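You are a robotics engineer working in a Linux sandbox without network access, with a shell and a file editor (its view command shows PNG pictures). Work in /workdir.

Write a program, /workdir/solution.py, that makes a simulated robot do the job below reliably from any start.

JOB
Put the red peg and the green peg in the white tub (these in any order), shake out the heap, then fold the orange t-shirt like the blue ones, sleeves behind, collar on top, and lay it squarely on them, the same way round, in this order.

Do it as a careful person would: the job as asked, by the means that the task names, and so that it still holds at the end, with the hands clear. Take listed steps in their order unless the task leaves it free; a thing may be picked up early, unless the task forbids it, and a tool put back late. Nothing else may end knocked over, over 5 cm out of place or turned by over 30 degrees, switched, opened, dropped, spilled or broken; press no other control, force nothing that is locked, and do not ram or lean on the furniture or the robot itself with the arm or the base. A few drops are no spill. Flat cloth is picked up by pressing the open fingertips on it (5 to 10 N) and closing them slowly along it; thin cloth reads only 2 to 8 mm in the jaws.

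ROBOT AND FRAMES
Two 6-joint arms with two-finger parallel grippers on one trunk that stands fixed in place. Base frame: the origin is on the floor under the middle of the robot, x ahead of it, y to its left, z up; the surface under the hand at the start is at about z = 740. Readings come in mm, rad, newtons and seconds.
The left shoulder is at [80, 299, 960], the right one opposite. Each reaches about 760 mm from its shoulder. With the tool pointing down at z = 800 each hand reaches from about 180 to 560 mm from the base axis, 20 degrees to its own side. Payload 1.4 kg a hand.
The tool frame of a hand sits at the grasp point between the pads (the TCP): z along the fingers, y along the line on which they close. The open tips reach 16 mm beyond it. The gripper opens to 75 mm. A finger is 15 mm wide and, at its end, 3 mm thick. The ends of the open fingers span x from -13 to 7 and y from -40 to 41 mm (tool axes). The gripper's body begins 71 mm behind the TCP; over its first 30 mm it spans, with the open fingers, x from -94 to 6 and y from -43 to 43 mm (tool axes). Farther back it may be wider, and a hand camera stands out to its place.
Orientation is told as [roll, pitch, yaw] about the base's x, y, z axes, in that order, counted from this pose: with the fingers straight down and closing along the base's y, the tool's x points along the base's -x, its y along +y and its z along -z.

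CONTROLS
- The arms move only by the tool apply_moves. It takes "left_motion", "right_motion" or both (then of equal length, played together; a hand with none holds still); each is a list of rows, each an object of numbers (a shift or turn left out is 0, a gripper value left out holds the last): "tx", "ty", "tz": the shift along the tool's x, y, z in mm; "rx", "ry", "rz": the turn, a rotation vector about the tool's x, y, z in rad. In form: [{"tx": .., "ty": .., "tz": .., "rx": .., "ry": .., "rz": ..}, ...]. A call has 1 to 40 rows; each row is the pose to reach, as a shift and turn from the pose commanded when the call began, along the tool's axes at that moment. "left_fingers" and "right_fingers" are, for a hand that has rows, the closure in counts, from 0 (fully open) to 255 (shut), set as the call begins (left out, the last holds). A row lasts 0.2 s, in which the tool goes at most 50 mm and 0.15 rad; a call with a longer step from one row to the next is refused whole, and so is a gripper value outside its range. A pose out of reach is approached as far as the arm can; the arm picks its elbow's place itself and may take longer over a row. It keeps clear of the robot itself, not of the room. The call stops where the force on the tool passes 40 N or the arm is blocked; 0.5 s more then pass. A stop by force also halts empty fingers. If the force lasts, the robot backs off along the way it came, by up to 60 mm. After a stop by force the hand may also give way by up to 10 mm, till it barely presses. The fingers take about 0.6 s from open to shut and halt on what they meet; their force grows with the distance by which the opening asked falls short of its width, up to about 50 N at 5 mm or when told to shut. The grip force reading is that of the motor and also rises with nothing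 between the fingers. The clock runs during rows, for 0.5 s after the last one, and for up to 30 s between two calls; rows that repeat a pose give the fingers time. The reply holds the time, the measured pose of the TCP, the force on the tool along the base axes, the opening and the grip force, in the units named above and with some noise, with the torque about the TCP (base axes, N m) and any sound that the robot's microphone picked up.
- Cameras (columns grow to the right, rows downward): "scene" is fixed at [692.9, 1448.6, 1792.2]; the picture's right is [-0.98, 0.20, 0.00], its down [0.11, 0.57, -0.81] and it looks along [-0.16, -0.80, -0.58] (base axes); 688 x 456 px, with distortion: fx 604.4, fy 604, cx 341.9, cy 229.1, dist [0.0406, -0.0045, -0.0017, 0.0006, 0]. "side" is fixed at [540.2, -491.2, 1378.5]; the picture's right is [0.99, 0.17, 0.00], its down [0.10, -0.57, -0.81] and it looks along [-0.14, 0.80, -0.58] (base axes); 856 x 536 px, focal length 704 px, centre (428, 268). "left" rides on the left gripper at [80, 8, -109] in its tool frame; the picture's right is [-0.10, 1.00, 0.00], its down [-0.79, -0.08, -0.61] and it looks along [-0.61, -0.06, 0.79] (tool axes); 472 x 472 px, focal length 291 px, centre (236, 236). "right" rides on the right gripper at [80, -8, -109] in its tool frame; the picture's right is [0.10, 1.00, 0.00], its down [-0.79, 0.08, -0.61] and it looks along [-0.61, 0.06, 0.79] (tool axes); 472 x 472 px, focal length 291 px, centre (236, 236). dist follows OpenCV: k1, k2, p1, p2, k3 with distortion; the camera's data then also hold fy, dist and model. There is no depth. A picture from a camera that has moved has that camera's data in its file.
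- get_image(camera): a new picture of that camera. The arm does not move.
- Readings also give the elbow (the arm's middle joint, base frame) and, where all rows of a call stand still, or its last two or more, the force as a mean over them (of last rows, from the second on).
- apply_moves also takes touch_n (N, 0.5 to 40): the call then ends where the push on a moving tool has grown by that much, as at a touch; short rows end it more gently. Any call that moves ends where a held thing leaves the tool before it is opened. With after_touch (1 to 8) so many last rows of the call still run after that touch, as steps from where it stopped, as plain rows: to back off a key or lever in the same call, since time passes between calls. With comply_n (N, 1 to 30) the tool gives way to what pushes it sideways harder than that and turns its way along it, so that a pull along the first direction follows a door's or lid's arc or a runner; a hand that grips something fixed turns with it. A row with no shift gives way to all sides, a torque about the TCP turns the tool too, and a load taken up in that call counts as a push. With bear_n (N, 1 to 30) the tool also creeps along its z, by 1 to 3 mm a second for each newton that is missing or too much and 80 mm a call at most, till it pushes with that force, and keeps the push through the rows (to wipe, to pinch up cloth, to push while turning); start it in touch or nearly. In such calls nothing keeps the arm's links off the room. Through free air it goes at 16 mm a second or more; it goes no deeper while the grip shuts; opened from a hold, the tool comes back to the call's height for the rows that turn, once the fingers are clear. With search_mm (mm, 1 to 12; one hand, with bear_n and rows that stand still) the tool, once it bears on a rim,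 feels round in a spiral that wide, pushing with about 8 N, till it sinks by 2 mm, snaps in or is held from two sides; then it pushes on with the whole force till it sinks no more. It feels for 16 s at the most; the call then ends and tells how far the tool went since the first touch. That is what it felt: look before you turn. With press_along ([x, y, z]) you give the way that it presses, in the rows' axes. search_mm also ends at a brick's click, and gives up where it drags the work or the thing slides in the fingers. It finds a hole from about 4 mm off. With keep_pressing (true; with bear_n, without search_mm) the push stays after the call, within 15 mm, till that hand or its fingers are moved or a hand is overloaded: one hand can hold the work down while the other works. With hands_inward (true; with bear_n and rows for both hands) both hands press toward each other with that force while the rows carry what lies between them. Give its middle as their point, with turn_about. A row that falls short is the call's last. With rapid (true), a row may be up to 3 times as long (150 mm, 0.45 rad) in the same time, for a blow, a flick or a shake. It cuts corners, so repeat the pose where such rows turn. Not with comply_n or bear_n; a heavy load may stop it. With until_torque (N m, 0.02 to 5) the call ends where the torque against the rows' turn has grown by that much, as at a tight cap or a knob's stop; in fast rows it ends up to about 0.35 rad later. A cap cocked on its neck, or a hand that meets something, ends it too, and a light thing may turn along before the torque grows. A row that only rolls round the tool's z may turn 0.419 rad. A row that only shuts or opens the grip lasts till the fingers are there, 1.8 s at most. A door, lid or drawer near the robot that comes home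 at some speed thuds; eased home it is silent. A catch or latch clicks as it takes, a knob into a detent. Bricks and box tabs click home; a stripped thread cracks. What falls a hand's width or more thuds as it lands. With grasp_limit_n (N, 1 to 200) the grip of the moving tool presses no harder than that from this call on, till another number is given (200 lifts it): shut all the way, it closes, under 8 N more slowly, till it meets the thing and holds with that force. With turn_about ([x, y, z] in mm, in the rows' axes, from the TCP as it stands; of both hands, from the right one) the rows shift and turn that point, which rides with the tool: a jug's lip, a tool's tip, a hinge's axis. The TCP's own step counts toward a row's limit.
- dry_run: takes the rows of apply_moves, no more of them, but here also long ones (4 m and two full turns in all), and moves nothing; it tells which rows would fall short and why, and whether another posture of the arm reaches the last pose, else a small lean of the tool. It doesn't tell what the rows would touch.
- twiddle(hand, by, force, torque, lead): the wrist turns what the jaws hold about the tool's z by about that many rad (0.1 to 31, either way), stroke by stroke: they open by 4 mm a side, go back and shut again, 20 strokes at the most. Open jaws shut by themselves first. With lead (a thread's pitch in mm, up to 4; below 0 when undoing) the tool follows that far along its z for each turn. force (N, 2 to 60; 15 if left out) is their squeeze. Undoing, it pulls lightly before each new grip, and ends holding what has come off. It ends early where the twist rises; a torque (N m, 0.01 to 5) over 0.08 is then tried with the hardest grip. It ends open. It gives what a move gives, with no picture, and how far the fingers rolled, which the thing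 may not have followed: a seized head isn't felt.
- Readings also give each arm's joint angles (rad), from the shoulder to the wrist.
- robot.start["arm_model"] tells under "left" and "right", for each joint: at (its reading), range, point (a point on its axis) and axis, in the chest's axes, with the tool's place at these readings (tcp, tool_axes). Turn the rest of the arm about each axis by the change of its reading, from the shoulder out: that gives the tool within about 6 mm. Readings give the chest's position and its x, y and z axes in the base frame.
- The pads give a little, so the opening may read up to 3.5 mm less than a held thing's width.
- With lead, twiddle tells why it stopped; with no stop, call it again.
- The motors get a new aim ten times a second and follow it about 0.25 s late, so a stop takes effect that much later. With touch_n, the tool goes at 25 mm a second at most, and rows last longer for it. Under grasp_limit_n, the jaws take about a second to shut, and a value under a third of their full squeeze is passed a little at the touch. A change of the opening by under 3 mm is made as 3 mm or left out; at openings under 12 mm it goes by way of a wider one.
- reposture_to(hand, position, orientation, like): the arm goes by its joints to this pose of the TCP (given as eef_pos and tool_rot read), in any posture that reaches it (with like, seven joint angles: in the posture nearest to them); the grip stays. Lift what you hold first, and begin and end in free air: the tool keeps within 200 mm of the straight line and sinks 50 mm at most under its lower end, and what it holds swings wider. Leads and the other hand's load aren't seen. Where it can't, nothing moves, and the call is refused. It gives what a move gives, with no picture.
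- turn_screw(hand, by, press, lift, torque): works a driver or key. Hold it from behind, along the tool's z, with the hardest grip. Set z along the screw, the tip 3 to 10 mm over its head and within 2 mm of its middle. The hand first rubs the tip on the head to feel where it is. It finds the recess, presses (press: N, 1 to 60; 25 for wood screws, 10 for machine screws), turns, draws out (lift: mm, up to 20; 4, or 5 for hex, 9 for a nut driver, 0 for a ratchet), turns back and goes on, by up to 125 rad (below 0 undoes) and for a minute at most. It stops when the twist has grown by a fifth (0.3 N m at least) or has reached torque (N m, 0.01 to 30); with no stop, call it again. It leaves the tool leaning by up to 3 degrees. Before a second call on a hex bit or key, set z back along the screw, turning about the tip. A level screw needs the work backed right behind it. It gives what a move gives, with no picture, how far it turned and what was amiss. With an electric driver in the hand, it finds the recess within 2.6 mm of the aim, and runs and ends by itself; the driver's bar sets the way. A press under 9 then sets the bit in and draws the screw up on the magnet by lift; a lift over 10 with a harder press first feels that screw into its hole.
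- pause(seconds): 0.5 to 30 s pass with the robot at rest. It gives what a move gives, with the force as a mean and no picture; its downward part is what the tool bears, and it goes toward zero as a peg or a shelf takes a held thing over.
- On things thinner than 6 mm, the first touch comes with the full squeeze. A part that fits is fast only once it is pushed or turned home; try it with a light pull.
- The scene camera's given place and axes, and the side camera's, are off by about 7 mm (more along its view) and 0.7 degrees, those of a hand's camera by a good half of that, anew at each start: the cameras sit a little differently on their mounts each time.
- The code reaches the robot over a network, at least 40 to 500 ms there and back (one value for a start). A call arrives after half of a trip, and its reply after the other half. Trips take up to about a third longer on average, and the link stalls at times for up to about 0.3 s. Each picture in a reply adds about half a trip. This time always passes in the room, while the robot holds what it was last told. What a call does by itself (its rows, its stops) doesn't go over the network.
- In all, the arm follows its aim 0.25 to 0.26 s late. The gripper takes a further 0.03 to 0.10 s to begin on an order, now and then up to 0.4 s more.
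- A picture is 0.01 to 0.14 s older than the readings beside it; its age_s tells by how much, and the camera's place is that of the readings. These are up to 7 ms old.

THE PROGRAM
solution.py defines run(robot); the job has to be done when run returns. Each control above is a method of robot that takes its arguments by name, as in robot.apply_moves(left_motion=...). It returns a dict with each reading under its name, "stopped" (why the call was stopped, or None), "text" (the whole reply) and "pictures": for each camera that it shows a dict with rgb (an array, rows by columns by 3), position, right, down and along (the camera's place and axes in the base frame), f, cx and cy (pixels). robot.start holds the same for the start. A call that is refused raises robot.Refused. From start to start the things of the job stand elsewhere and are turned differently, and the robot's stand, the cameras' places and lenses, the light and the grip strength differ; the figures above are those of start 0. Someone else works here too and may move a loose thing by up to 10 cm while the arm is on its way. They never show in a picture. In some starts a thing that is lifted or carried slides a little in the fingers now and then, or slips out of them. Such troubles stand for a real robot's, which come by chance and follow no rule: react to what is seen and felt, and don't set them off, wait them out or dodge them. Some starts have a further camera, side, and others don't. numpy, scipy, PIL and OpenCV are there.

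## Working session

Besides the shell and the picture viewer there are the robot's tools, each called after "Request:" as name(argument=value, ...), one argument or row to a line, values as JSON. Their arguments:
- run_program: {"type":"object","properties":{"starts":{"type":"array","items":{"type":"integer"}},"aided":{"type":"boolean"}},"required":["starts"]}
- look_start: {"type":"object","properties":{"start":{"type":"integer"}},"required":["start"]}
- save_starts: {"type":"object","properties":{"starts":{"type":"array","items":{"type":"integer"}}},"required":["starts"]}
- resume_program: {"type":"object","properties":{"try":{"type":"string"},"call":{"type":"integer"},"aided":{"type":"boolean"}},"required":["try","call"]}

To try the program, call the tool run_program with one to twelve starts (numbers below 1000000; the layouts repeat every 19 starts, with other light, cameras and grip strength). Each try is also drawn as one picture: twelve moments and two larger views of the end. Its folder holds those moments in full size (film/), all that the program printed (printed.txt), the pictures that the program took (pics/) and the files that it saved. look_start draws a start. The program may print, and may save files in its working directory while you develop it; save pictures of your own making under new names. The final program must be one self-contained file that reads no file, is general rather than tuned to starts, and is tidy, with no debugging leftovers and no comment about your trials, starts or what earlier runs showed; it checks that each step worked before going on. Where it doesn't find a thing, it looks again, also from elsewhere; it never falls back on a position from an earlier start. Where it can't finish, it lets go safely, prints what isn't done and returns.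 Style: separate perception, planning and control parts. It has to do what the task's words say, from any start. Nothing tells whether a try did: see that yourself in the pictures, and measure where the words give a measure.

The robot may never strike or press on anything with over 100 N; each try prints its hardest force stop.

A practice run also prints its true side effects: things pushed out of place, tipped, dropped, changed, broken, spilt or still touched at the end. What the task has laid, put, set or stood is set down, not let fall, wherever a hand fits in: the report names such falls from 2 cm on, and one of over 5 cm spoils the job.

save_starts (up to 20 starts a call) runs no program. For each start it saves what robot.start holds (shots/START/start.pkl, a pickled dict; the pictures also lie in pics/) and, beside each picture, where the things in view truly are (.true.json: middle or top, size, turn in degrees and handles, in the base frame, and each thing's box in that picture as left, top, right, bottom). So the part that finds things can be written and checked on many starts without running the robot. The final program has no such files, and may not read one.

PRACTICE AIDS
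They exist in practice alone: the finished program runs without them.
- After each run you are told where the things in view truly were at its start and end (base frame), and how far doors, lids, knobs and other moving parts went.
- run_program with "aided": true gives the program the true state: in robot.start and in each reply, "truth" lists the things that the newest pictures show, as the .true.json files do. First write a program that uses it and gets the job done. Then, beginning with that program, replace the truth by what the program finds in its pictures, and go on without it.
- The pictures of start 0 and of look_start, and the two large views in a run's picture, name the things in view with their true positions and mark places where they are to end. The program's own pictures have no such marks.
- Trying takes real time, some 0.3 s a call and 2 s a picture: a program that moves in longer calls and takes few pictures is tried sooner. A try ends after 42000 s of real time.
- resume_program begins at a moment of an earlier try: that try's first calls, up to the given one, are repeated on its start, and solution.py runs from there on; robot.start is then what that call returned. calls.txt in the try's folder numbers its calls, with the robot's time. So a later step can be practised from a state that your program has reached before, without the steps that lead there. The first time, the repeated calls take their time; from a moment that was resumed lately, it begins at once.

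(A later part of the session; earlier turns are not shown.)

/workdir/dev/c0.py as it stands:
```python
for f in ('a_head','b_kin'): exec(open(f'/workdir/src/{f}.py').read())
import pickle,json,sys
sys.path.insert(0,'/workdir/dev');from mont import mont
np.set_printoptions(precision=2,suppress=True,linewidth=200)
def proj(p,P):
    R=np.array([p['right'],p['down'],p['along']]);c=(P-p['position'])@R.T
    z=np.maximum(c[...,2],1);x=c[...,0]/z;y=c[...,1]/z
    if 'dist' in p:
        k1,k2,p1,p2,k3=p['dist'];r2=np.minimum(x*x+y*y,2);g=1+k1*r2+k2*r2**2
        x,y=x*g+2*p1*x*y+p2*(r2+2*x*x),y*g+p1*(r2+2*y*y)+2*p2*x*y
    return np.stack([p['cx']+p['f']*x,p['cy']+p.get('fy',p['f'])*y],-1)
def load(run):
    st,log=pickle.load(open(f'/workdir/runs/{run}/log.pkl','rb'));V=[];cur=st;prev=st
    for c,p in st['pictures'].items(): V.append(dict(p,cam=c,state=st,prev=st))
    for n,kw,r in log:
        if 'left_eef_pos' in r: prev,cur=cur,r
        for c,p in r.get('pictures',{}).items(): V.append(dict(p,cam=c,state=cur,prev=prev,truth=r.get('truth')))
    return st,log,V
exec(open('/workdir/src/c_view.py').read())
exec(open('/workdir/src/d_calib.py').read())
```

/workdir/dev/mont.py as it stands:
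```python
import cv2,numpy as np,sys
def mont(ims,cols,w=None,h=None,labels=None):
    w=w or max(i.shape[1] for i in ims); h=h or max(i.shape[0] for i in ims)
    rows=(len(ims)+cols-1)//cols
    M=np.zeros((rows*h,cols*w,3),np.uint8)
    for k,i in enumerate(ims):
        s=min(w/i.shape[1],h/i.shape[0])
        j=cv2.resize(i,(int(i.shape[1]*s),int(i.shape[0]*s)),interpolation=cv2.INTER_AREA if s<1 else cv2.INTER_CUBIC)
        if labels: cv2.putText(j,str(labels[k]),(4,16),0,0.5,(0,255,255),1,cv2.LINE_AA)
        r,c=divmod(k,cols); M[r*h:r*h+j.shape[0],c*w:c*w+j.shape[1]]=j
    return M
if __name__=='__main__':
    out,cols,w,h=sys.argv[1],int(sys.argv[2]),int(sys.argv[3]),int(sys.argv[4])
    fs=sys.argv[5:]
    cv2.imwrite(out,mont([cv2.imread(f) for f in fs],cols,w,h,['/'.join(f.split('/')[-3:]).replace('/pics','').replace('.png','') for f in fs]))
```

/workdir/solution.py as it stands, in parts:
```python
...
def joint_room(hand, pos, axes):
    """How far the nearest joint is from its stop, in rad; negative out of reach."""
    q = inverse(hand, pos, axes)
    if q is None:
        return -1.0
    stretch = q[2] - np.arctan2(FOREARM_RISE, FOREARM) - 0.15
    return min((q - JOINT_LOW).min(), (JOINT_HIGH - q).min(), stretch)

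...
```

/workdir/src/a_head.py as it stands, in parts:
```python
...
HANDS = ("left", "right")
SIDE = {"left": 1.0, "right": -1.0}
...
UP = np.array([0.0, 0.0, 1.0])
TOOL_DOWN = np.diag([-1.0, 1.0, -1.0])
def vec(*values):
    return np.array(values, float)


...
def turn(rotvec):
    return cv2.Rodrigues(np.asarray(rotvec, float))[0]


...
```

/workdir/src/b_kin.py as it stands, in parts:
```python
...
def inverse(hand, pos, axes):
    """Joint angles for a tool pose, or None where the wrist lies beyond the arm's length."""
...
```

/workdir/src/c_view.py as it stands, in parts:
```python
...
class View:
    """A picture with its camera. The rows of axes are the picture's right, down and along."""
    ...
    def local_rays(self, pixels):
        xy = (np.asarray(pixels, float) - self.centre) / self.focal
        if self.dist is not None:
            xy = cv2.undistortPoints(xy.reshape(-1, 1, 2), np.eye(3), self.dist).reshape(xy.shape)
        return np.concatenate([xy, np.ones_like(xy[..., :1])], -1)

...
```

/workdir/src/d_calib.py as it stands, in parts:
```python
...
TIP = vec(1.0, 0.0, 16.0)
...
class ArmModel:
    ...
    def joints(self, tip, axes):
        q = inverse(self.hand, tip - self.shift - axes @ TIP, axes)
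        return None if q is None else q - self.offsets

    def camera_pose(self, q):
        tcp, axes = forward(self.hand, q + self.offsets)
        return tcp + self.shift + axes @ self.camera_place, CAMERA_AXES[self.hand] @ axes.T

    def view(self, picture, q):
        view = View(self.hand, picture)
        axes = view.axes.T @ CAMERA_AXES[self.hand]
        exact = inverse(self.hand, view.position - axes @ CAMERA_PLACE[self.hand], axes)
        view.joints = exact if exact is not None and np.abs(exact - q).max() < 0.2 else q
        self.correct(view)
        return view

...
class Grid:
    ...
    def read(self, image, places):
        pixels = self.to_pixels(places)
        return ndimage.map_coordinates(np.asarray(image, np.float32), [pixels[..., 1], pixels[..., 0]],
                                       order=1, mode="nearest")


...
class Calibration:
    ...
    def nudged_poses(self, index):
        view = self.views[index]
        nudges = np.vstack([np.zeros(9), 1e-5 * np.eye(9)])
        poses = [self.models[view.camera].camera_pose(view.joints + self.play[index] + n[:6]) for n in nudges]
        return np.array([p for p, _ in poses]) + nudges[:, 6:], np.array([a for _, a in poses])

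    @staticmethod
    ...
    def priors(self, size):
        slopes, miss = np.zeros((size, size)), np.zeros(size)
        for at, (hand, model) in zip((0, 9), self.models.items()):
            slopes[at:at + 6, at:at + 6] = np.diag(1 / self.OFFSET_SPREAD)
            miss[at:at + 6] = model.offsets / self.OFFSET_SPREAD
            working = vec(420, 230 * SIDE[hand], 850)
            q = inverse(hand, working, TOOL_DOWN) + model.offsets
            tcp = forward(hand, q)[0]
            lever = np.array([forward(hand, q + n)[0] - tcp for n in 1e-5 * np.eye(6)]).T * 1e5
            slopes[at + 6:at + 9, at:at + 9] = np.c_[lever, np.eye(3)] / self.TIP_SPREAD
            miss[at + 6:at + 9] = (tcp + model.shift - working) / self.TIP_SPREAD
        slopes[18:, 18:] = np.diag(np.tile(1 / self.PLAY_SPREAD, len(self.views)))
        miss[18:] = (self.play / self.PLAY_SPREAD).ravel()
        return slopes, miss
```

```bash
cd /workdir && cat > dev/t12.py <<'E'
exec(open('/workdir/dev/c0.py').read())
np.set_printoptions(precision=1,suppress=True,linewidth=200)
for run in ('004_start0','003_start7'):
  st,log,V=load(run)
  for h in HANDS:
    pose=lambda st:(np.array(st[h+'_eef_pos']),Rotation.from_euler('xyz',st[h+'_tool_rot']).as_matrix()@TOOL_DOWN)
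    p,R=pose(st)
    qp=inverse(h,p,R)
    print(run,h)
    for n,kw,r in log:
        if n!='apply_moves' or h+'_motion' not in kw: continue
        row=kw[h+'_motion'][-1]
        p=p+R@vec(row['tx'],row['ty'],row['tz']);R=R@turn([row['rx'],row['ry'],row['rz']])
        if 'short' in r['text']: p,R=pose(r)
        q=inverse(h,p,R); qm=np.delete(r[h+'_joint angles'],2)
        print(np.array(r[h+'_eef_pos'])-p,'dq mrad',(qm-q)*1e3,'move',np.round((q-qp)*1e3).astype(int),r[h+'_force'],'short' in r['text'])
        qp=q
st,log,V=load('004_start0')
print(log[0][2]['text']); print([r['text'] for n,kw,r in log if 'short' in r['text']][0][:600])
E
python3 dev/t12.py
```

```text
004_start0 left
[-2.3  1.5  0.1] dq mrad [-5.  -7.8  9.7  1.5 -1.8  7.1] move [ 290  279 -266  -11    2  -57] [-3.6, 1.5, -2.7] False
[-2.2  2.6  1.7] dq mrad [-5.6 -9.9  8.   2.2 -2.   8.3] move [   52   157  -169     8     2 -1182] [-4.5, 2.5, -2.5] False
[-1.8 -1.1  3.4] dq mrad [ 2.5 -5.9 -4.6  9.4 -2.7 -6.6] move [ -38  308 -229  -75    1 1182] [-3.6, 0.3, -0.6] False
[0. 0. 0.] dq mrad [ 0.3 -0.6  0.5 -2.1 -0.2  1.2] move [-239  -59  -54  125    1 -498] [-7.8, 0.8, -4.7] True
[0. 0. 0.] dq mrad [-0.2  0.6 -0.8  0.2 -0.5  1.8] move [-55 -11  -1   5   0 313] [-0.2, 0.2, -2.2] True
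[0. 0. 0.] dq mrad [ 0.2  0.4 -1.6  0.6  1.3  0. ] move [ 133 -725  298  -63   84  374] [-0.4, 0.7, -0.6] True
[-3.7  2.5 -0.6] dq mrad [  8.  -12.6  15.1   4.9  25.9  15.3] move [ 189  151 -118  -25 -189 -385] [-2.8, 2.1, -5.2] False
[ 0.5  1.2 -1.4] dq mrad [ 7.7  4.  -5.   3.5 21.  -6.1] move [-174  -27   68   35 -210  637] [3.4, -1.9, 3.9] False
[-1.2  0.7 -0.7] dq mrad [ 4.2  3.5 -4.2  9.3 10.2 11.7] move [  326  -133   125   -55   467 -1146] [3.4, -2.4, 6.0] False
[1.4 2.5 3.9] dq mrad [  1.8 -13.7   0.9   1.9  16.6  -8.2] move [  -5   80  821 -857  -10 1027] [-0.6, -0.8, 1.9] False
[-1.3  3.9  3.4] dq mrad [ -3.2 -20.7  18.8  -8.4  14.9   7. ] move [-468  662 -692  467 -157 -252] [-5.2, -1.0, -1.4] False
[ 0.   3.5 -6.4] dq mrad [ -7.    6.   21.2 -12.   11.7   7.2] move [ 272 -389  -61  439   -5  -87] [0.0, -0.7, -2.3] False
[-0.6  0.3  0.6] dq mrad [ 6.9 -1.2 -0.6  3.2 16.2 12.9] move [-344 -284  331  -63    0    1] [3.3, -1.7, 2.8] False
004_start0 right
[ 0.7 -0.7 -6.9] dq mrad [ -1.    9.2  18.7 -15.5   3.2   4.1] move [-444 -117   27   97   -6 -789] [-1.0, 0.3, -2.9] False
[-1.  -2.6  1. ] dq mrad [-2.7 -9.5 11.1 -5.   5.6 11.1] move [   49   141  -177    24    -3 -1178] [-4.3, -1.7, -1.8] False
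[-4.3  0.5  2.3] dq mrad [  7.  -18.7  23.   -3.6   3.   -8. ] move [ -36  323 -221  -85   -1 1176] [-7.3, -1.5, -2.1] False
[0. 0. 0.] dq mrad [-0.4 -0.2  0.2  0.2 -0.9 -1. ] move [-217  -42  -72   57    6 -454] [6.6, 1.2, 0.1] True
[0. 0. 0.] dq mrad [ 0.8 -2.3  2.6 -0.6  1.5  1.5] move [-50 -26  19   3   0 253] [8.4, 2.0, 1.2] True
[0. 0. 0.] dq mrad [ 1.3 -1.3  2.2 -2.   0.1 -0.5] move [  72 -612  231   49   60  325] [-0.2, -0.3, -0.9] True
[-8.9 -2.9 -2.4] dq mrad [  6.  -15.6  20.1  20.9   9.9  18.3] move [ 223   37  -53  -75 -162 -318] [-3.0, -2.3, -5.0] False
[-6.4  0.8 -2.7] dq mrad [16.2 -1.6  3.7 20.8 20.9  4.5] move [-170  -23   59   19 -199  637] [3.0, 2.2, 3.5] False
[-7.4  0.7 -1.1] dq mrad [ 12.4   7.  -13.5  37.8   0.   24.1] move [  309  -140   143   -69   460 -1163] [4.4, 0.6, 5.3] False
[-8.5 -0.5  3.2] dq mrad [ 14.2 -27.6  13.   24.1   7.1   4.9] move [  -9  103  797 -853   -8 1026] [-0.9, 1.0, 2.1] False
[-13.7  -1.6   0.3] dq mrad [  3.9 -44.6  71.8 -19.4  13.9   9.5] move [-457  654 -715  498 -157 -233] [-6.8, 0.2, 0.5] False
[-8.5 -3.4 -7.4] dq mrad [ -1.8 -10.2  48.   -5.1   6.4  17.8] move [ 267 -383  -53  428   -5  -96] [-3.1, -2.1, -4.0] False
[-11.7  -5.7  -3.3] dq mrad [  2.7 -33.6  57.5   0.5   6.   14.8] move [  166   388   -66 -1043    -3     8] [-9.8, -5.2, -1.1] False
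[-9.4 -2.2  6.2] dq mrad [  4.8 -73.2 125.1 -62.4   1.8   8.2] move [   5  503 -461   68   13    4] [-7.8, -4.8, 1.5] False
003_start7 left
[-3.7  0.9  1. ] dq mrad [-5.  -9.8  9.7  3.5 -8.8 11.1] move [ 254  224 -160  -65    9  -93] [0.0, 0.5, -0.8] False
[-1.6  0.1  0.4] dq mrad [ -3.2 -12.   13.8  -8.3  -9.4   6.5] move [ 202   84 -103   17   10 -336] [0.1, -0.5, -0.5] False
[-3.1 -2.8  0.6] dq mrad [ 6.6 -7.5  7.7 -0.6 -7.5 13.1] move [-151   79  -73    1    1 -844] [-5.6, 0.8, -1.6] False
[ 0.8 -1.7 -0.4] dq mrad [  4.8  11.1 -11.    8.5  -1.9  -6.7] move [-454 -155  203  -55   -2 1470] [5.7, -1.7, 1.1] False
[-0.1  2.8  0.1] dq mrad [ -3.4 -10.8  16.3  -9.7   8.    8.8] move [ 398   32 -535   66  -73 -445] [-6.0, 3.2, -9.2] False
[-1.9 -2.7  0.1] dq mrad [ 6.6 -4.2  7.9 -4.  -7.8 -8.1] move [-42 520 177   7  75  95] [0.3, -0.7, -0.4] False
[ 0.8 -1.1 -0.8] dq mrad [-3.1 12.5 -9.8  5.  -9.9 -6.9] move [ 305 -727  954 -729  109  490] [5.6, -2.4, 0.4] False
[-2.9 -1.7 -1. ] dq mrad [  9.7 -11.1  15.3  -2.8   7.3  13.7] move [-615 -121 -273  619 -118 -432] [-5.6, 0.2, -4.2] False
003_start7 right
[ 1.8 -1.8 -3.6] dq mrad [-5.  16.2 -4.3  1.5  5.2 -1.9] move [-471 -171  107   67    0 -816] [-2.5, -0.5, -4.1] False
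[-0.3 -2.4  1.4] dq mrad [-6.9 -9.4  4.8  0.7  1.8  5.8] move [ 205   59  -94   19   -2 -322] [-0.8, -1.7, -0.7] False
[-3.2  0.3  2.4] dq mrad [ 4.5 -3.2 -3.3 15.1  1.9  6.1] move [-151  101  -71   -9    0 -858] [-8.3, -3.2, -4.4] False
[ 1.   0.1 -1. ] dq mrad [  3.5  19.4 -17.5  14.1   5.7  -6.9] move [-455 -159  215  -67   -2 1475] [5.7, 0.6, 2.1] False
[ 1.5 -2.4  0.1] dq mrad [-4.7 -1.7  3.7 -7.4  8.3  6.4] move [ 399   28 -548   79  -63 -447] [-7.6, -3.2, -9.6] False
[-2.6  0.4  1.3] dq mrad [  1.6 -13.   17.8  -5.9  -5.9 -10.9] move [-44 524 181   9  77  93] [-10.7, -2.5, -2.0] False
[-0.3  0.3 -0.5] dq mrad [ -6.9   6.6  -6.7   6.9 -14.1 -12. ] move [ 308 -710  934 -725  108  490] [5.9, 2.9, 0.7] False
[-4.9 -0.1  1.4] dq mrad [  7.2 -13.1  12.1   7.9  10.1   9.3] move [-120  556 -651 -382 -108 -440] [-10.8, -4.7, -0.9] False
[ 3.7  3.3 11.6] dq mrad [  2.5 -16.   -4.6  -2.8   6.5   1.8] move [ -20  565 -561  100  -29  -20] [-1.1, -1.9, 0.8] False
[ 4.4  3.  10.2] dq mrad [  2.5  -9.  -14.6   1.2   4.5   1.8] move [0 0 0 0 0 0] [-5.0, -1.6, 1.6] False
[0. 0. 0.] dq mrad [ -0.1   9.  -18.6   9.8  -1.1   0.6] move [  90 -667 -537  551  -12   17] [-2.3, -1.6, -2.3] True
clock: 1.9
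left_eef_pos: [327.7, 201.5, 1010.1]
left_tool_rot: [-0.002, 0.004, -0.337]
left_force: [-3.6, 1.5, -2.7]
left_wrist_torque: [-0.04, -0.03, 0.04]
left_width: 74.9
left_finger_force: 0.1
left_joint angles: [0.349, 0.229, 0.0, 1.45, 1.466, 1.569, 0.012]
left_elbow: [134.9, 272.9, 1216.9]
right_eef_pos: [330.7, -200.7, 1003.1]
right_tool_rot: [-0.004, 0.012, 0.344]
right_force: [-1.0, 0.3, -2.9]
right_wrist_torque: [-0.02, -0.07, -0.03]
right_width: 74.9
right_finger_force: 0.1
right_joint angles: [0.353, 0.246, 0.0, 1.459, 1.449, 1.574, 0.009]
right_elbow: [139.0, -270.9, 1216.2]
left joints allow a turn about the tool's z of: [2.094, -2.094]
right joints allow a turn about the tool's z of: [2.094, -2.094]
chest position: [0.0, 0.1, 959.9]
chest axes: [[1.0, -0.0001, 0.0], [0.0001, 1.0, 0.0], [0.0, 0.0, 1.0]]
clock: 12.3
left_eef_pos: [444.6, 271.8, 976.9]
left_tool_rot: [-0.002, 0.011, -0.622]
left_force: [-7.8, 0.8, -4.7]
left_wrist_torque: [0.04, -0.11, 0.0]
left_width: 74.9
left_finger_force: 0.0
left_joint angles: [0.129, 0.642, 0.0, 0.988, 1.52, 1.574, -0.492]
left_elbow: [236.8, 277.0, 1170.9]
left hand out of reach, approached as far as the arm can: row 4 (row 4: joint 4 at its end (1 is at the shoulder); short by 30.0 mm and 0.052 rad)
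right_eef_pos: [461.0, -258.8, 972.7]
right_tool_rot: [-0.024, -0.047, 0.602]
right_force: [6.6, 1.2, 0.1]
right_wrist_torque: [0.02, -0.4, -0.04]
right_wid
```

```bash
cd /workdir && python3 dev/mont.py view/a.png 3 620 620 runs/003_start7/pics/0{20_left,21_right,23_left,24_right,28_right,34_left}.png
```

```text
(no output)
```

View /workdir/view/a.png

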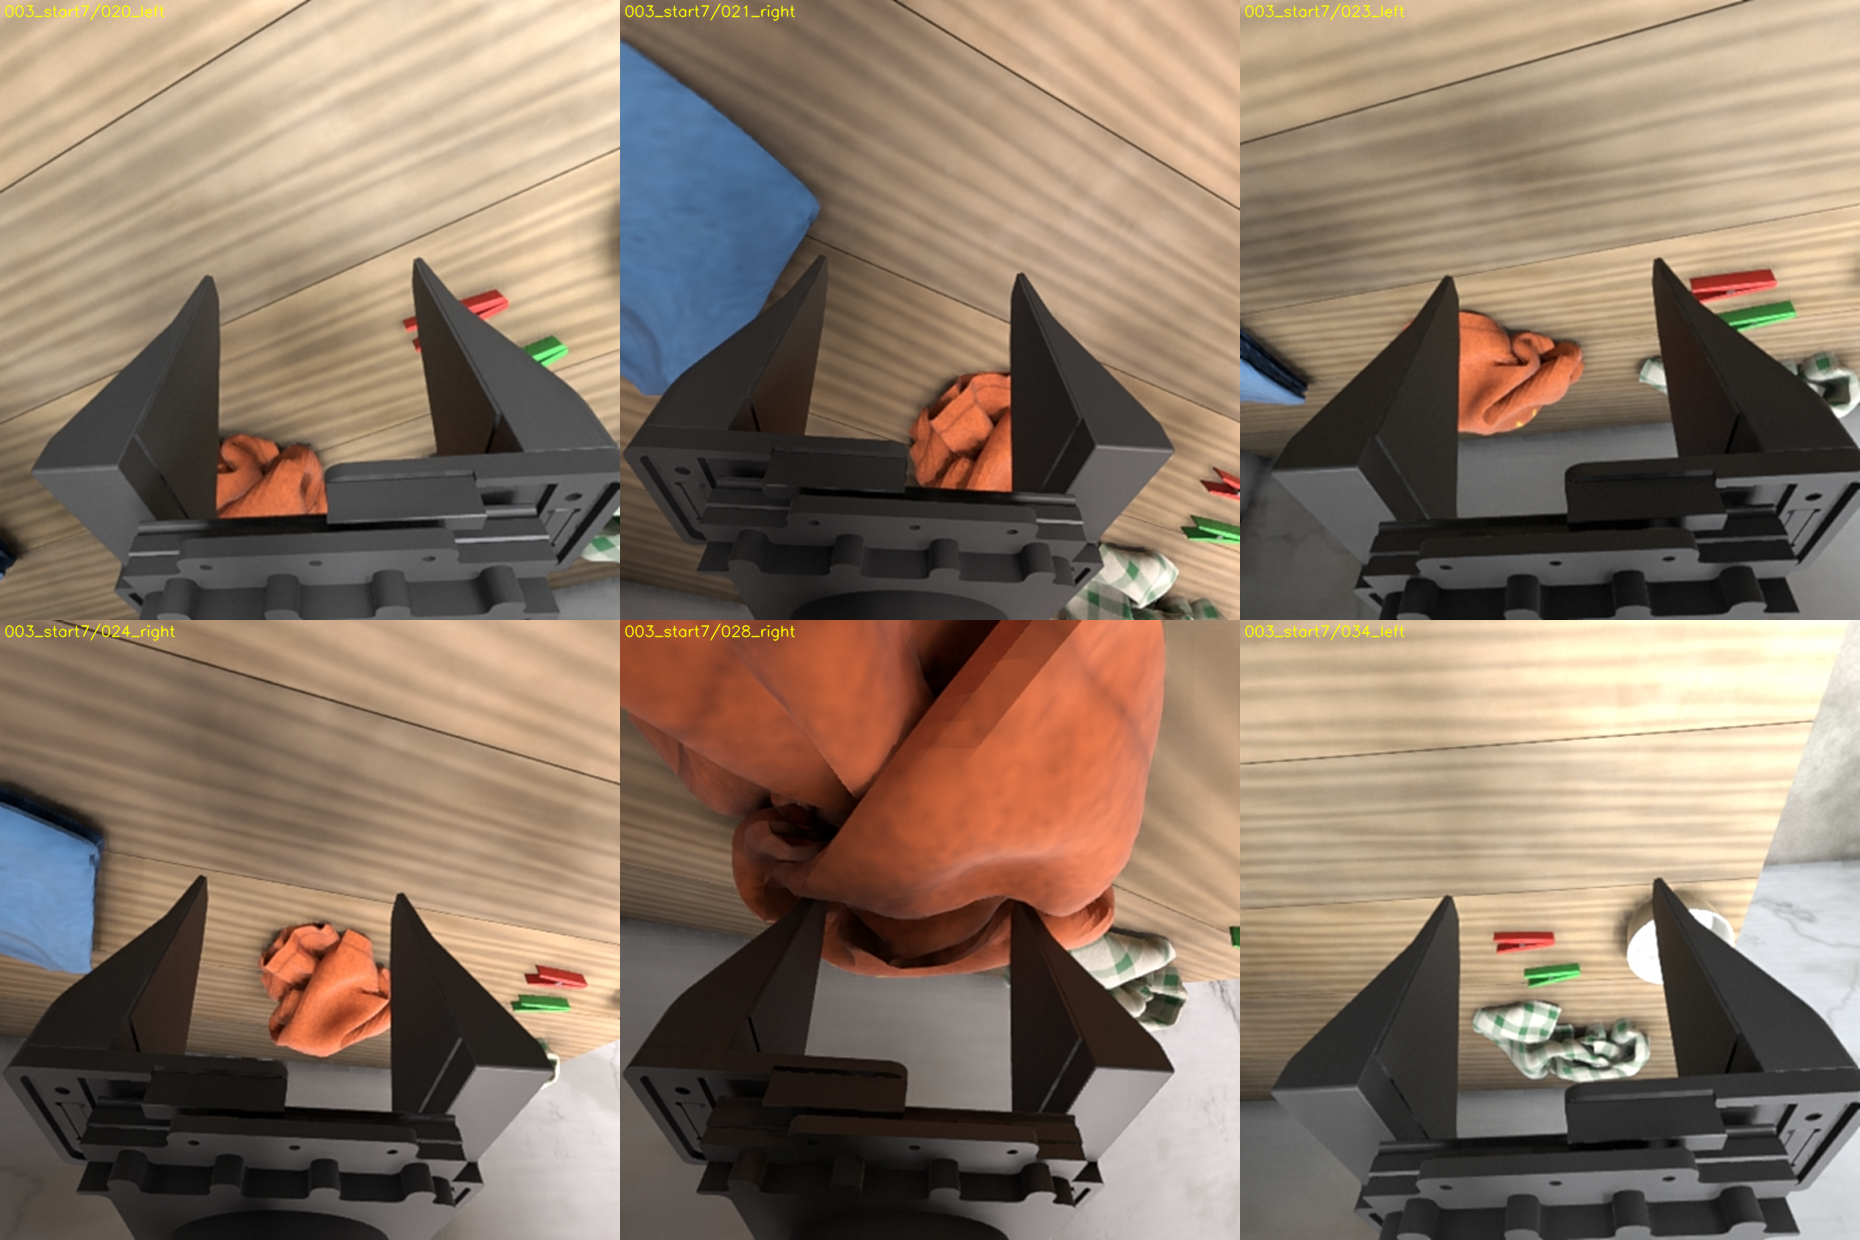

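```bash
cd /workdir && df -h . | tail -1 && cat > src/b_kin.py <<'E'


# ---------------------------------------------------------------- arm geometry (all of it takes stacks of poses)
BASE = {hand: vec(60.0, 300.0 * SIDE[hand], 960.0) for hand in HANDS}
SHOULDER_OUT, UPPER_ARM, FOREARM, FOREARM_RISE, WRIST_LINK = 20.0, 264.0, 245.0, 60.0, 74.0
WRIST_TO_TCP = vec(44.0, 0.0, 166.3)
TOOL_AHEAD = np.array([[0.0, 0.0, 1.0], [0.0, 1.0, 0.0], [-1.0, 0.0, 0.0]])
JOINT_LOW = vec(-2.58, -1.535, 0.42, -1.535, 0.035, -2.059)
JOINT_HIGH = vec(3.01, 2.059, 3.054, 1.535, 3.106, 2.059)
HAND_SPHERES = np.array([[-3, -18, 0, 16], [-3, 18, 0, 16], [-12, -26, -42, 24], [-12, 26, -42, 24],
                         [-20, -22, -85, 30], [-20, 22, -85, 30], [-68, -22, -85, 30], [-68, 22, -85, 30],
                         [-44, 0, -125, 34], [25, 0, -125, 14], [55, 0, -120, 14], [85, 0, -115, 22]], float)


def rot(axis, angles):
    matrix = np.zeros(np.shape(angles) + (3, 3))
    i, j = (axis + 1) % 3, (axis + 2) % 3
    matrix[..., axis, axis] = 1
    matrix[..., i, i] = matrix[..., j, j] = np.cos(angles)
    matrix[..., j, i] = np.sin(angles)
    matrix[..., i, j] = -matrix[..., j, i]
    return matrix


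def attitude(jaw, lean=0.0, tilt=0.0):
    """Tool axes: the jaws close along the heading jaw; the fingers lean about that line, then tilt along it."""
    return rot(2, jaw - np.pi / 2) @ rot(1, -lean) @ rot(0, tilt) @ TOOL_DOWN


def links(hand, q):
    """The shoulder, elbow, wrist bend, wrist centre, wrist motor and TCP, and the tool's axes."""
    s = SIDE[hand]
    q = np.moveaxis(q, -1, 0)
    heading = rot(2, -s * q[0])
    fore = heading @ rot(1, q[1] + q[2] - np.pi / 2)
    last = fore @ rot(1, q[3])
    axes = last @ rot(2, s * (q[4] - np.pi / 2)) @ rot(0, -s * q[5]) @ TOOL_AHEAD
    shoulder = BASE[hand] + heading[..., 0] * SHOULDER_OUT
    elbow = shoulder + (heading @ rot(1, q[1]))[..., 2] * UPPER_ARM
    bend = elbow + fore @ vec(FOREARM, 0, FOREARM_RISE)
    wrist = bend + last[..., 0] * WRIST_LINK
    return (shoulder, elbow, bend, wrist, wrist + last[..., 2] * 70, wrist + axes @ WRIST_TO_TCP), axes


def forward(hand, q):
    points, axes = links(hand, q)
    return points[-1], axes


def inverse(hand, pos, axes):
    """Joint angles for a tool pose; they hold NaN where the wrist lies beyond the arm's length."""
    s = SIDE[hand]
    x, y, z = np.moveaxis(pos - axes @ WRIST_TO_TCP - BASE[hand], -1, 0)
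    heading = np.arctan2(y, x)
    local = rot(2, -heading) @ axes @ TOOL_AHEAD.T
    pitch = np.arctan2(-local[..., 2, 0], local[..., 0, 0])
    swing = np.arcsin(np.clip(local[..., 1, 0], -1, 1))
    roll = np.arctan2(-local[..., 1, 2], local[..., 1, 1])
    out = np.hypot(x, y) - SHOULDER_OUT - WRIST_LINK * np.cos(pitch)
    rise = z + WRIST_LINK * np.sin(pitch)
    fore = np.hypot(FOREARM, FOREARM_RISE)
    cos_bend = (out ** 2 + rise ** 2 - UPPER_ARM ** 2 - fore ** 2) / (2 * UPPER_ARM * fore)
    bend = np.arccos(np.where(np.abs(cos_bend) > 1, np.nan, cos_bend))
    shoulder = np.arctan2(out, rise) - np.arctan2(fore * np.sin(bend), UPPER_ARM + fore * cos_bend)
    elbow = bend + np.arctan2(FOREARM_RISE, FOREARM)
    return np.stack([-s * heading, shoulder, elbow, pitch - shoulder - elbow + np.pi / 2,
                     np.pi / 2 + s * swing, -s * roll], -1)


def joint_room(q):
    """How far the nearest joint is from its stop, in rad; negative out of reach."""
    return np.nan_to_num(np.minimum(q - JOINT_LOW, JOINT_HIGH - q).min(-1), nan=-1.0)


def hull_spheres(hand, q):
    """Centres and radii of spheres that enclose the arm, from the shoulder outward."""
    (shoulder, elbow, bend, wrist, motor, tcp), axes = links(hand, q)
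    chain = [*np.linspace(shoulder, elbow, 5), *(np.linspace(elbow, bend, 6)[1:] + 15 * UP), bend, wrist, motor]
    gripper = tcp[..., None, :] + HAND_SPHERES[:, :3] @ np.swapaxes(axes, -1, -2)
    return np.concatenate([np.stack(chain, -2), gripper], -2), np.r_[[45] * 11, 36, 42, HAND_SPHERES[:, 3]]


def arm_gap(q_left, q_right):
    (a, radii), (b, _) = hull_spheres("left", q_left), hull_spheres("right", q_right)
    return (np.linalg.norm(a[..., None, :] - b[..., None, :, :], axis=-1) - radii[:, None] - radii).min((-1, -2))
E
python3 - <<'E'
import re
p='/workdir/src/d_calib.py';s=open(p).read()
s=s.replace("""        q = inverse(self.hand, tip - self.shift - axes @ TIP, axes)
        return None if q is None else q - self.offsets
""","""        return inverse(self.hand, tip - self.shift - axes @ TIP, axes) - self.offsets
""")
s=s.replace("CAMERA_AXES[self.hand] @ axes.T\n","CAMERA_AXES[self.hand] @ np.swapaxes(axes, -1, -2)\n")
s=s.replace("exact if exact is not None and np.abs","exact if np.abs")
s=s.replace("""        poses = [self.models[view.camera].camera_pose(view.joints + self.play[index] + n[:6]) for n in nudges]
        return np.array([p for p, _ in poses]) + nudges[:, 6:], np.array([a for _, a in poses])
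""","""        places, frames = self.models[view.camera].camera_pose(view.joints + self.play[index] + nudges[:, :6])
        return places + nudges[:, 6:], frames
""")
s=s.replace("""            lever = np.array([forward(hand, q + n)[0] - tcp for n in 1e-5 * np.eye(6)]).T * 1e5
""","""            lever = (forward(hand, q + 1e-5 * np.eye(6))[0] - tcp).T * 1e5
""")
open(p,'w').write(s)
E
cat dev/t11.py; python3 dev/t11.py 2>&1 | tail -14
python3 - <<'E'
exec(open('/workdir/dev/c0.py').read())
st=pickle.load(open('/workdir/shots/0/start.pkl','rb'))
v=View('scene',st['pictures']['scene'])
for px in [(80,128),(48,40),(48,27)]:
    r=v.local_rays(px)@v.axes; P=v.position+r*(925-v.position[0])/r[0]; print(P)
r=v.local_rays((301,25))@v.axes; print(v.position+r*(P[2]-15-v.position[2])/r[2])
D=np.radians
for p,y,l,r in [((330,200,1010),-20,0,0),((400,200,1000),-90,0,0),((350,170,1130),-35,28,0),((330,170,1130),-50,28,-60),((330,200,1130),-10,28,60),((330,150,900),-10,25,0)]:
    print(inverse('left',vec(*p),attitude(D(y+90),D(l))@rot(2,D(r))))
for s in range(0,19):
    st=pickle.load(open(f'/workdir/shots/{s}/start.pkl','rb')); print(s,st['left_eef_pos'],st['right_eef_pos'])
E
```

```text
/dev/vda        252G  1.9G   80G   3% /
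exec(open('/workdir/dev/c0.py').read())
import time
for s in sys.argv[1:]:
    st,log,W=load(f'004_start{s}');models={h:ArmModel(h) for h in HANDS}
    V={h:[models[h].view(w,np.delete(w['state'][h+'_joint angles'],2)) for w in W if w['cam']==h] for h in HANDS}
    t=time.time();ag=Calibration(models,[V[h][k] for h in HANDS for k in (0,1,2,7,8,9,10)]).run();t=time.time()-t
    tr={t['name'].split()[0]:np.array(t['centre']) for t in st['truth'] if 'centre' in t};o=''
    for h in HANDS:
        E=[]
        for v in V[h]:
            models[h].correct(v);c=v.colours()
            for n in ('red','green'):
                for hull in whole_things(v,getattr(c,n),750,(500,4000))[:1]: E.append(cv2.minAreaRect(hull)[0]-tr[n][:2])
        o+=f' {np.degrees(models[h].offsets[3:])} {models[h].shift.round(0)} {np.median(E,0).round(1)}'
    print(s,'%.2f %.1fs'%(ag,t),o)
d=pickle.load(open(f'/workdir/shots/7/start.pkl','rb'));v=View('scene',d['pictures']['scene'])
print(v.on_level(np.array([[1297,682],[1540,580]])/2.5,919),v.on_level(np.array([[1277,722]])/2.5,860))
[[216.1  441.34 919.  ]
 [  0.91 440.24 919.  ]] [[210.05 441.34 860.  ]]
[ 925.    512.43 1362.28]
[ 925.    547.57 1511.94]
[ 925.    528.56 1523.78]
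[ 571.2   532.1  1508.78]
[0.35 0.24 1.44 1.46 1.57 0.  ]
[ 0.4   0.39  1.28  1.47  1.57 -1.17]
[ 0.39  0.06  1.17  1.44  1.47 -0.19]
[0.23 0.02 1.25 1.48 1.28 0.46]
[ 0.55 -0.1   1.37  1.42  1.75 -0.71]
[ 0.54 -0.02  2.19  0.57  1.72  0.34]
0 [274.3, 283.3, 1020.3] [271.8, -39.4, 978.1]
1 [197.6, 523.7, 977.9] [271.6, -36.2, 978.5]
2 [273.9, 284.3, 1011.6] [271.0, -46.0, 978.6]
3 [290.2, 270.1, 980.1] [272.1, -10.9, 980.5]
4 [284.0, 274.2, 978.6] [269.8, -47.4, 1001.1]
5 [196.9, 524.7, 977.3] [269.3, -33.4, 978.0]
6 [306.8, 251.7, 977.3] [269.3, -10.0, 978.2]
7 [284.9, 271.6, 1033.4] [271.8, -23.1, 979.4]
8 [297.8, 258.2, 977.8] [272.2, -29.5, 977.7]
9 [291.3, 268.4, 1014.1] [272.1, 4.4, 980.7]
10 [200.5, 521.4, 979.8] [270.6, -43.1, 980.3]
11 [297.6, 258.3, 977.5] [264.2, -70.6, 977.9]
12 [307.7, 241.1, 977.2] [270.2, -23.8, 978.0]
13 [271.4, 286.1, 1014.0] [270.0, -37.6, 980.7]
14 [310.0, 302.8, 979.7] [270.9, -0.4, 980.9]
15 [253.8, 303.2, 977.4] [271.8, -13.7, 979.2]
16 [298.3, 259.5, 977.9] [272.5, -28.9, 977.5]
17 [319.7, 304.2, 978.2] [268.6, -38.3, 977.9]
18 [256.7, 296.5, 1007.8] [271.9, 28.7, 977.4]
```

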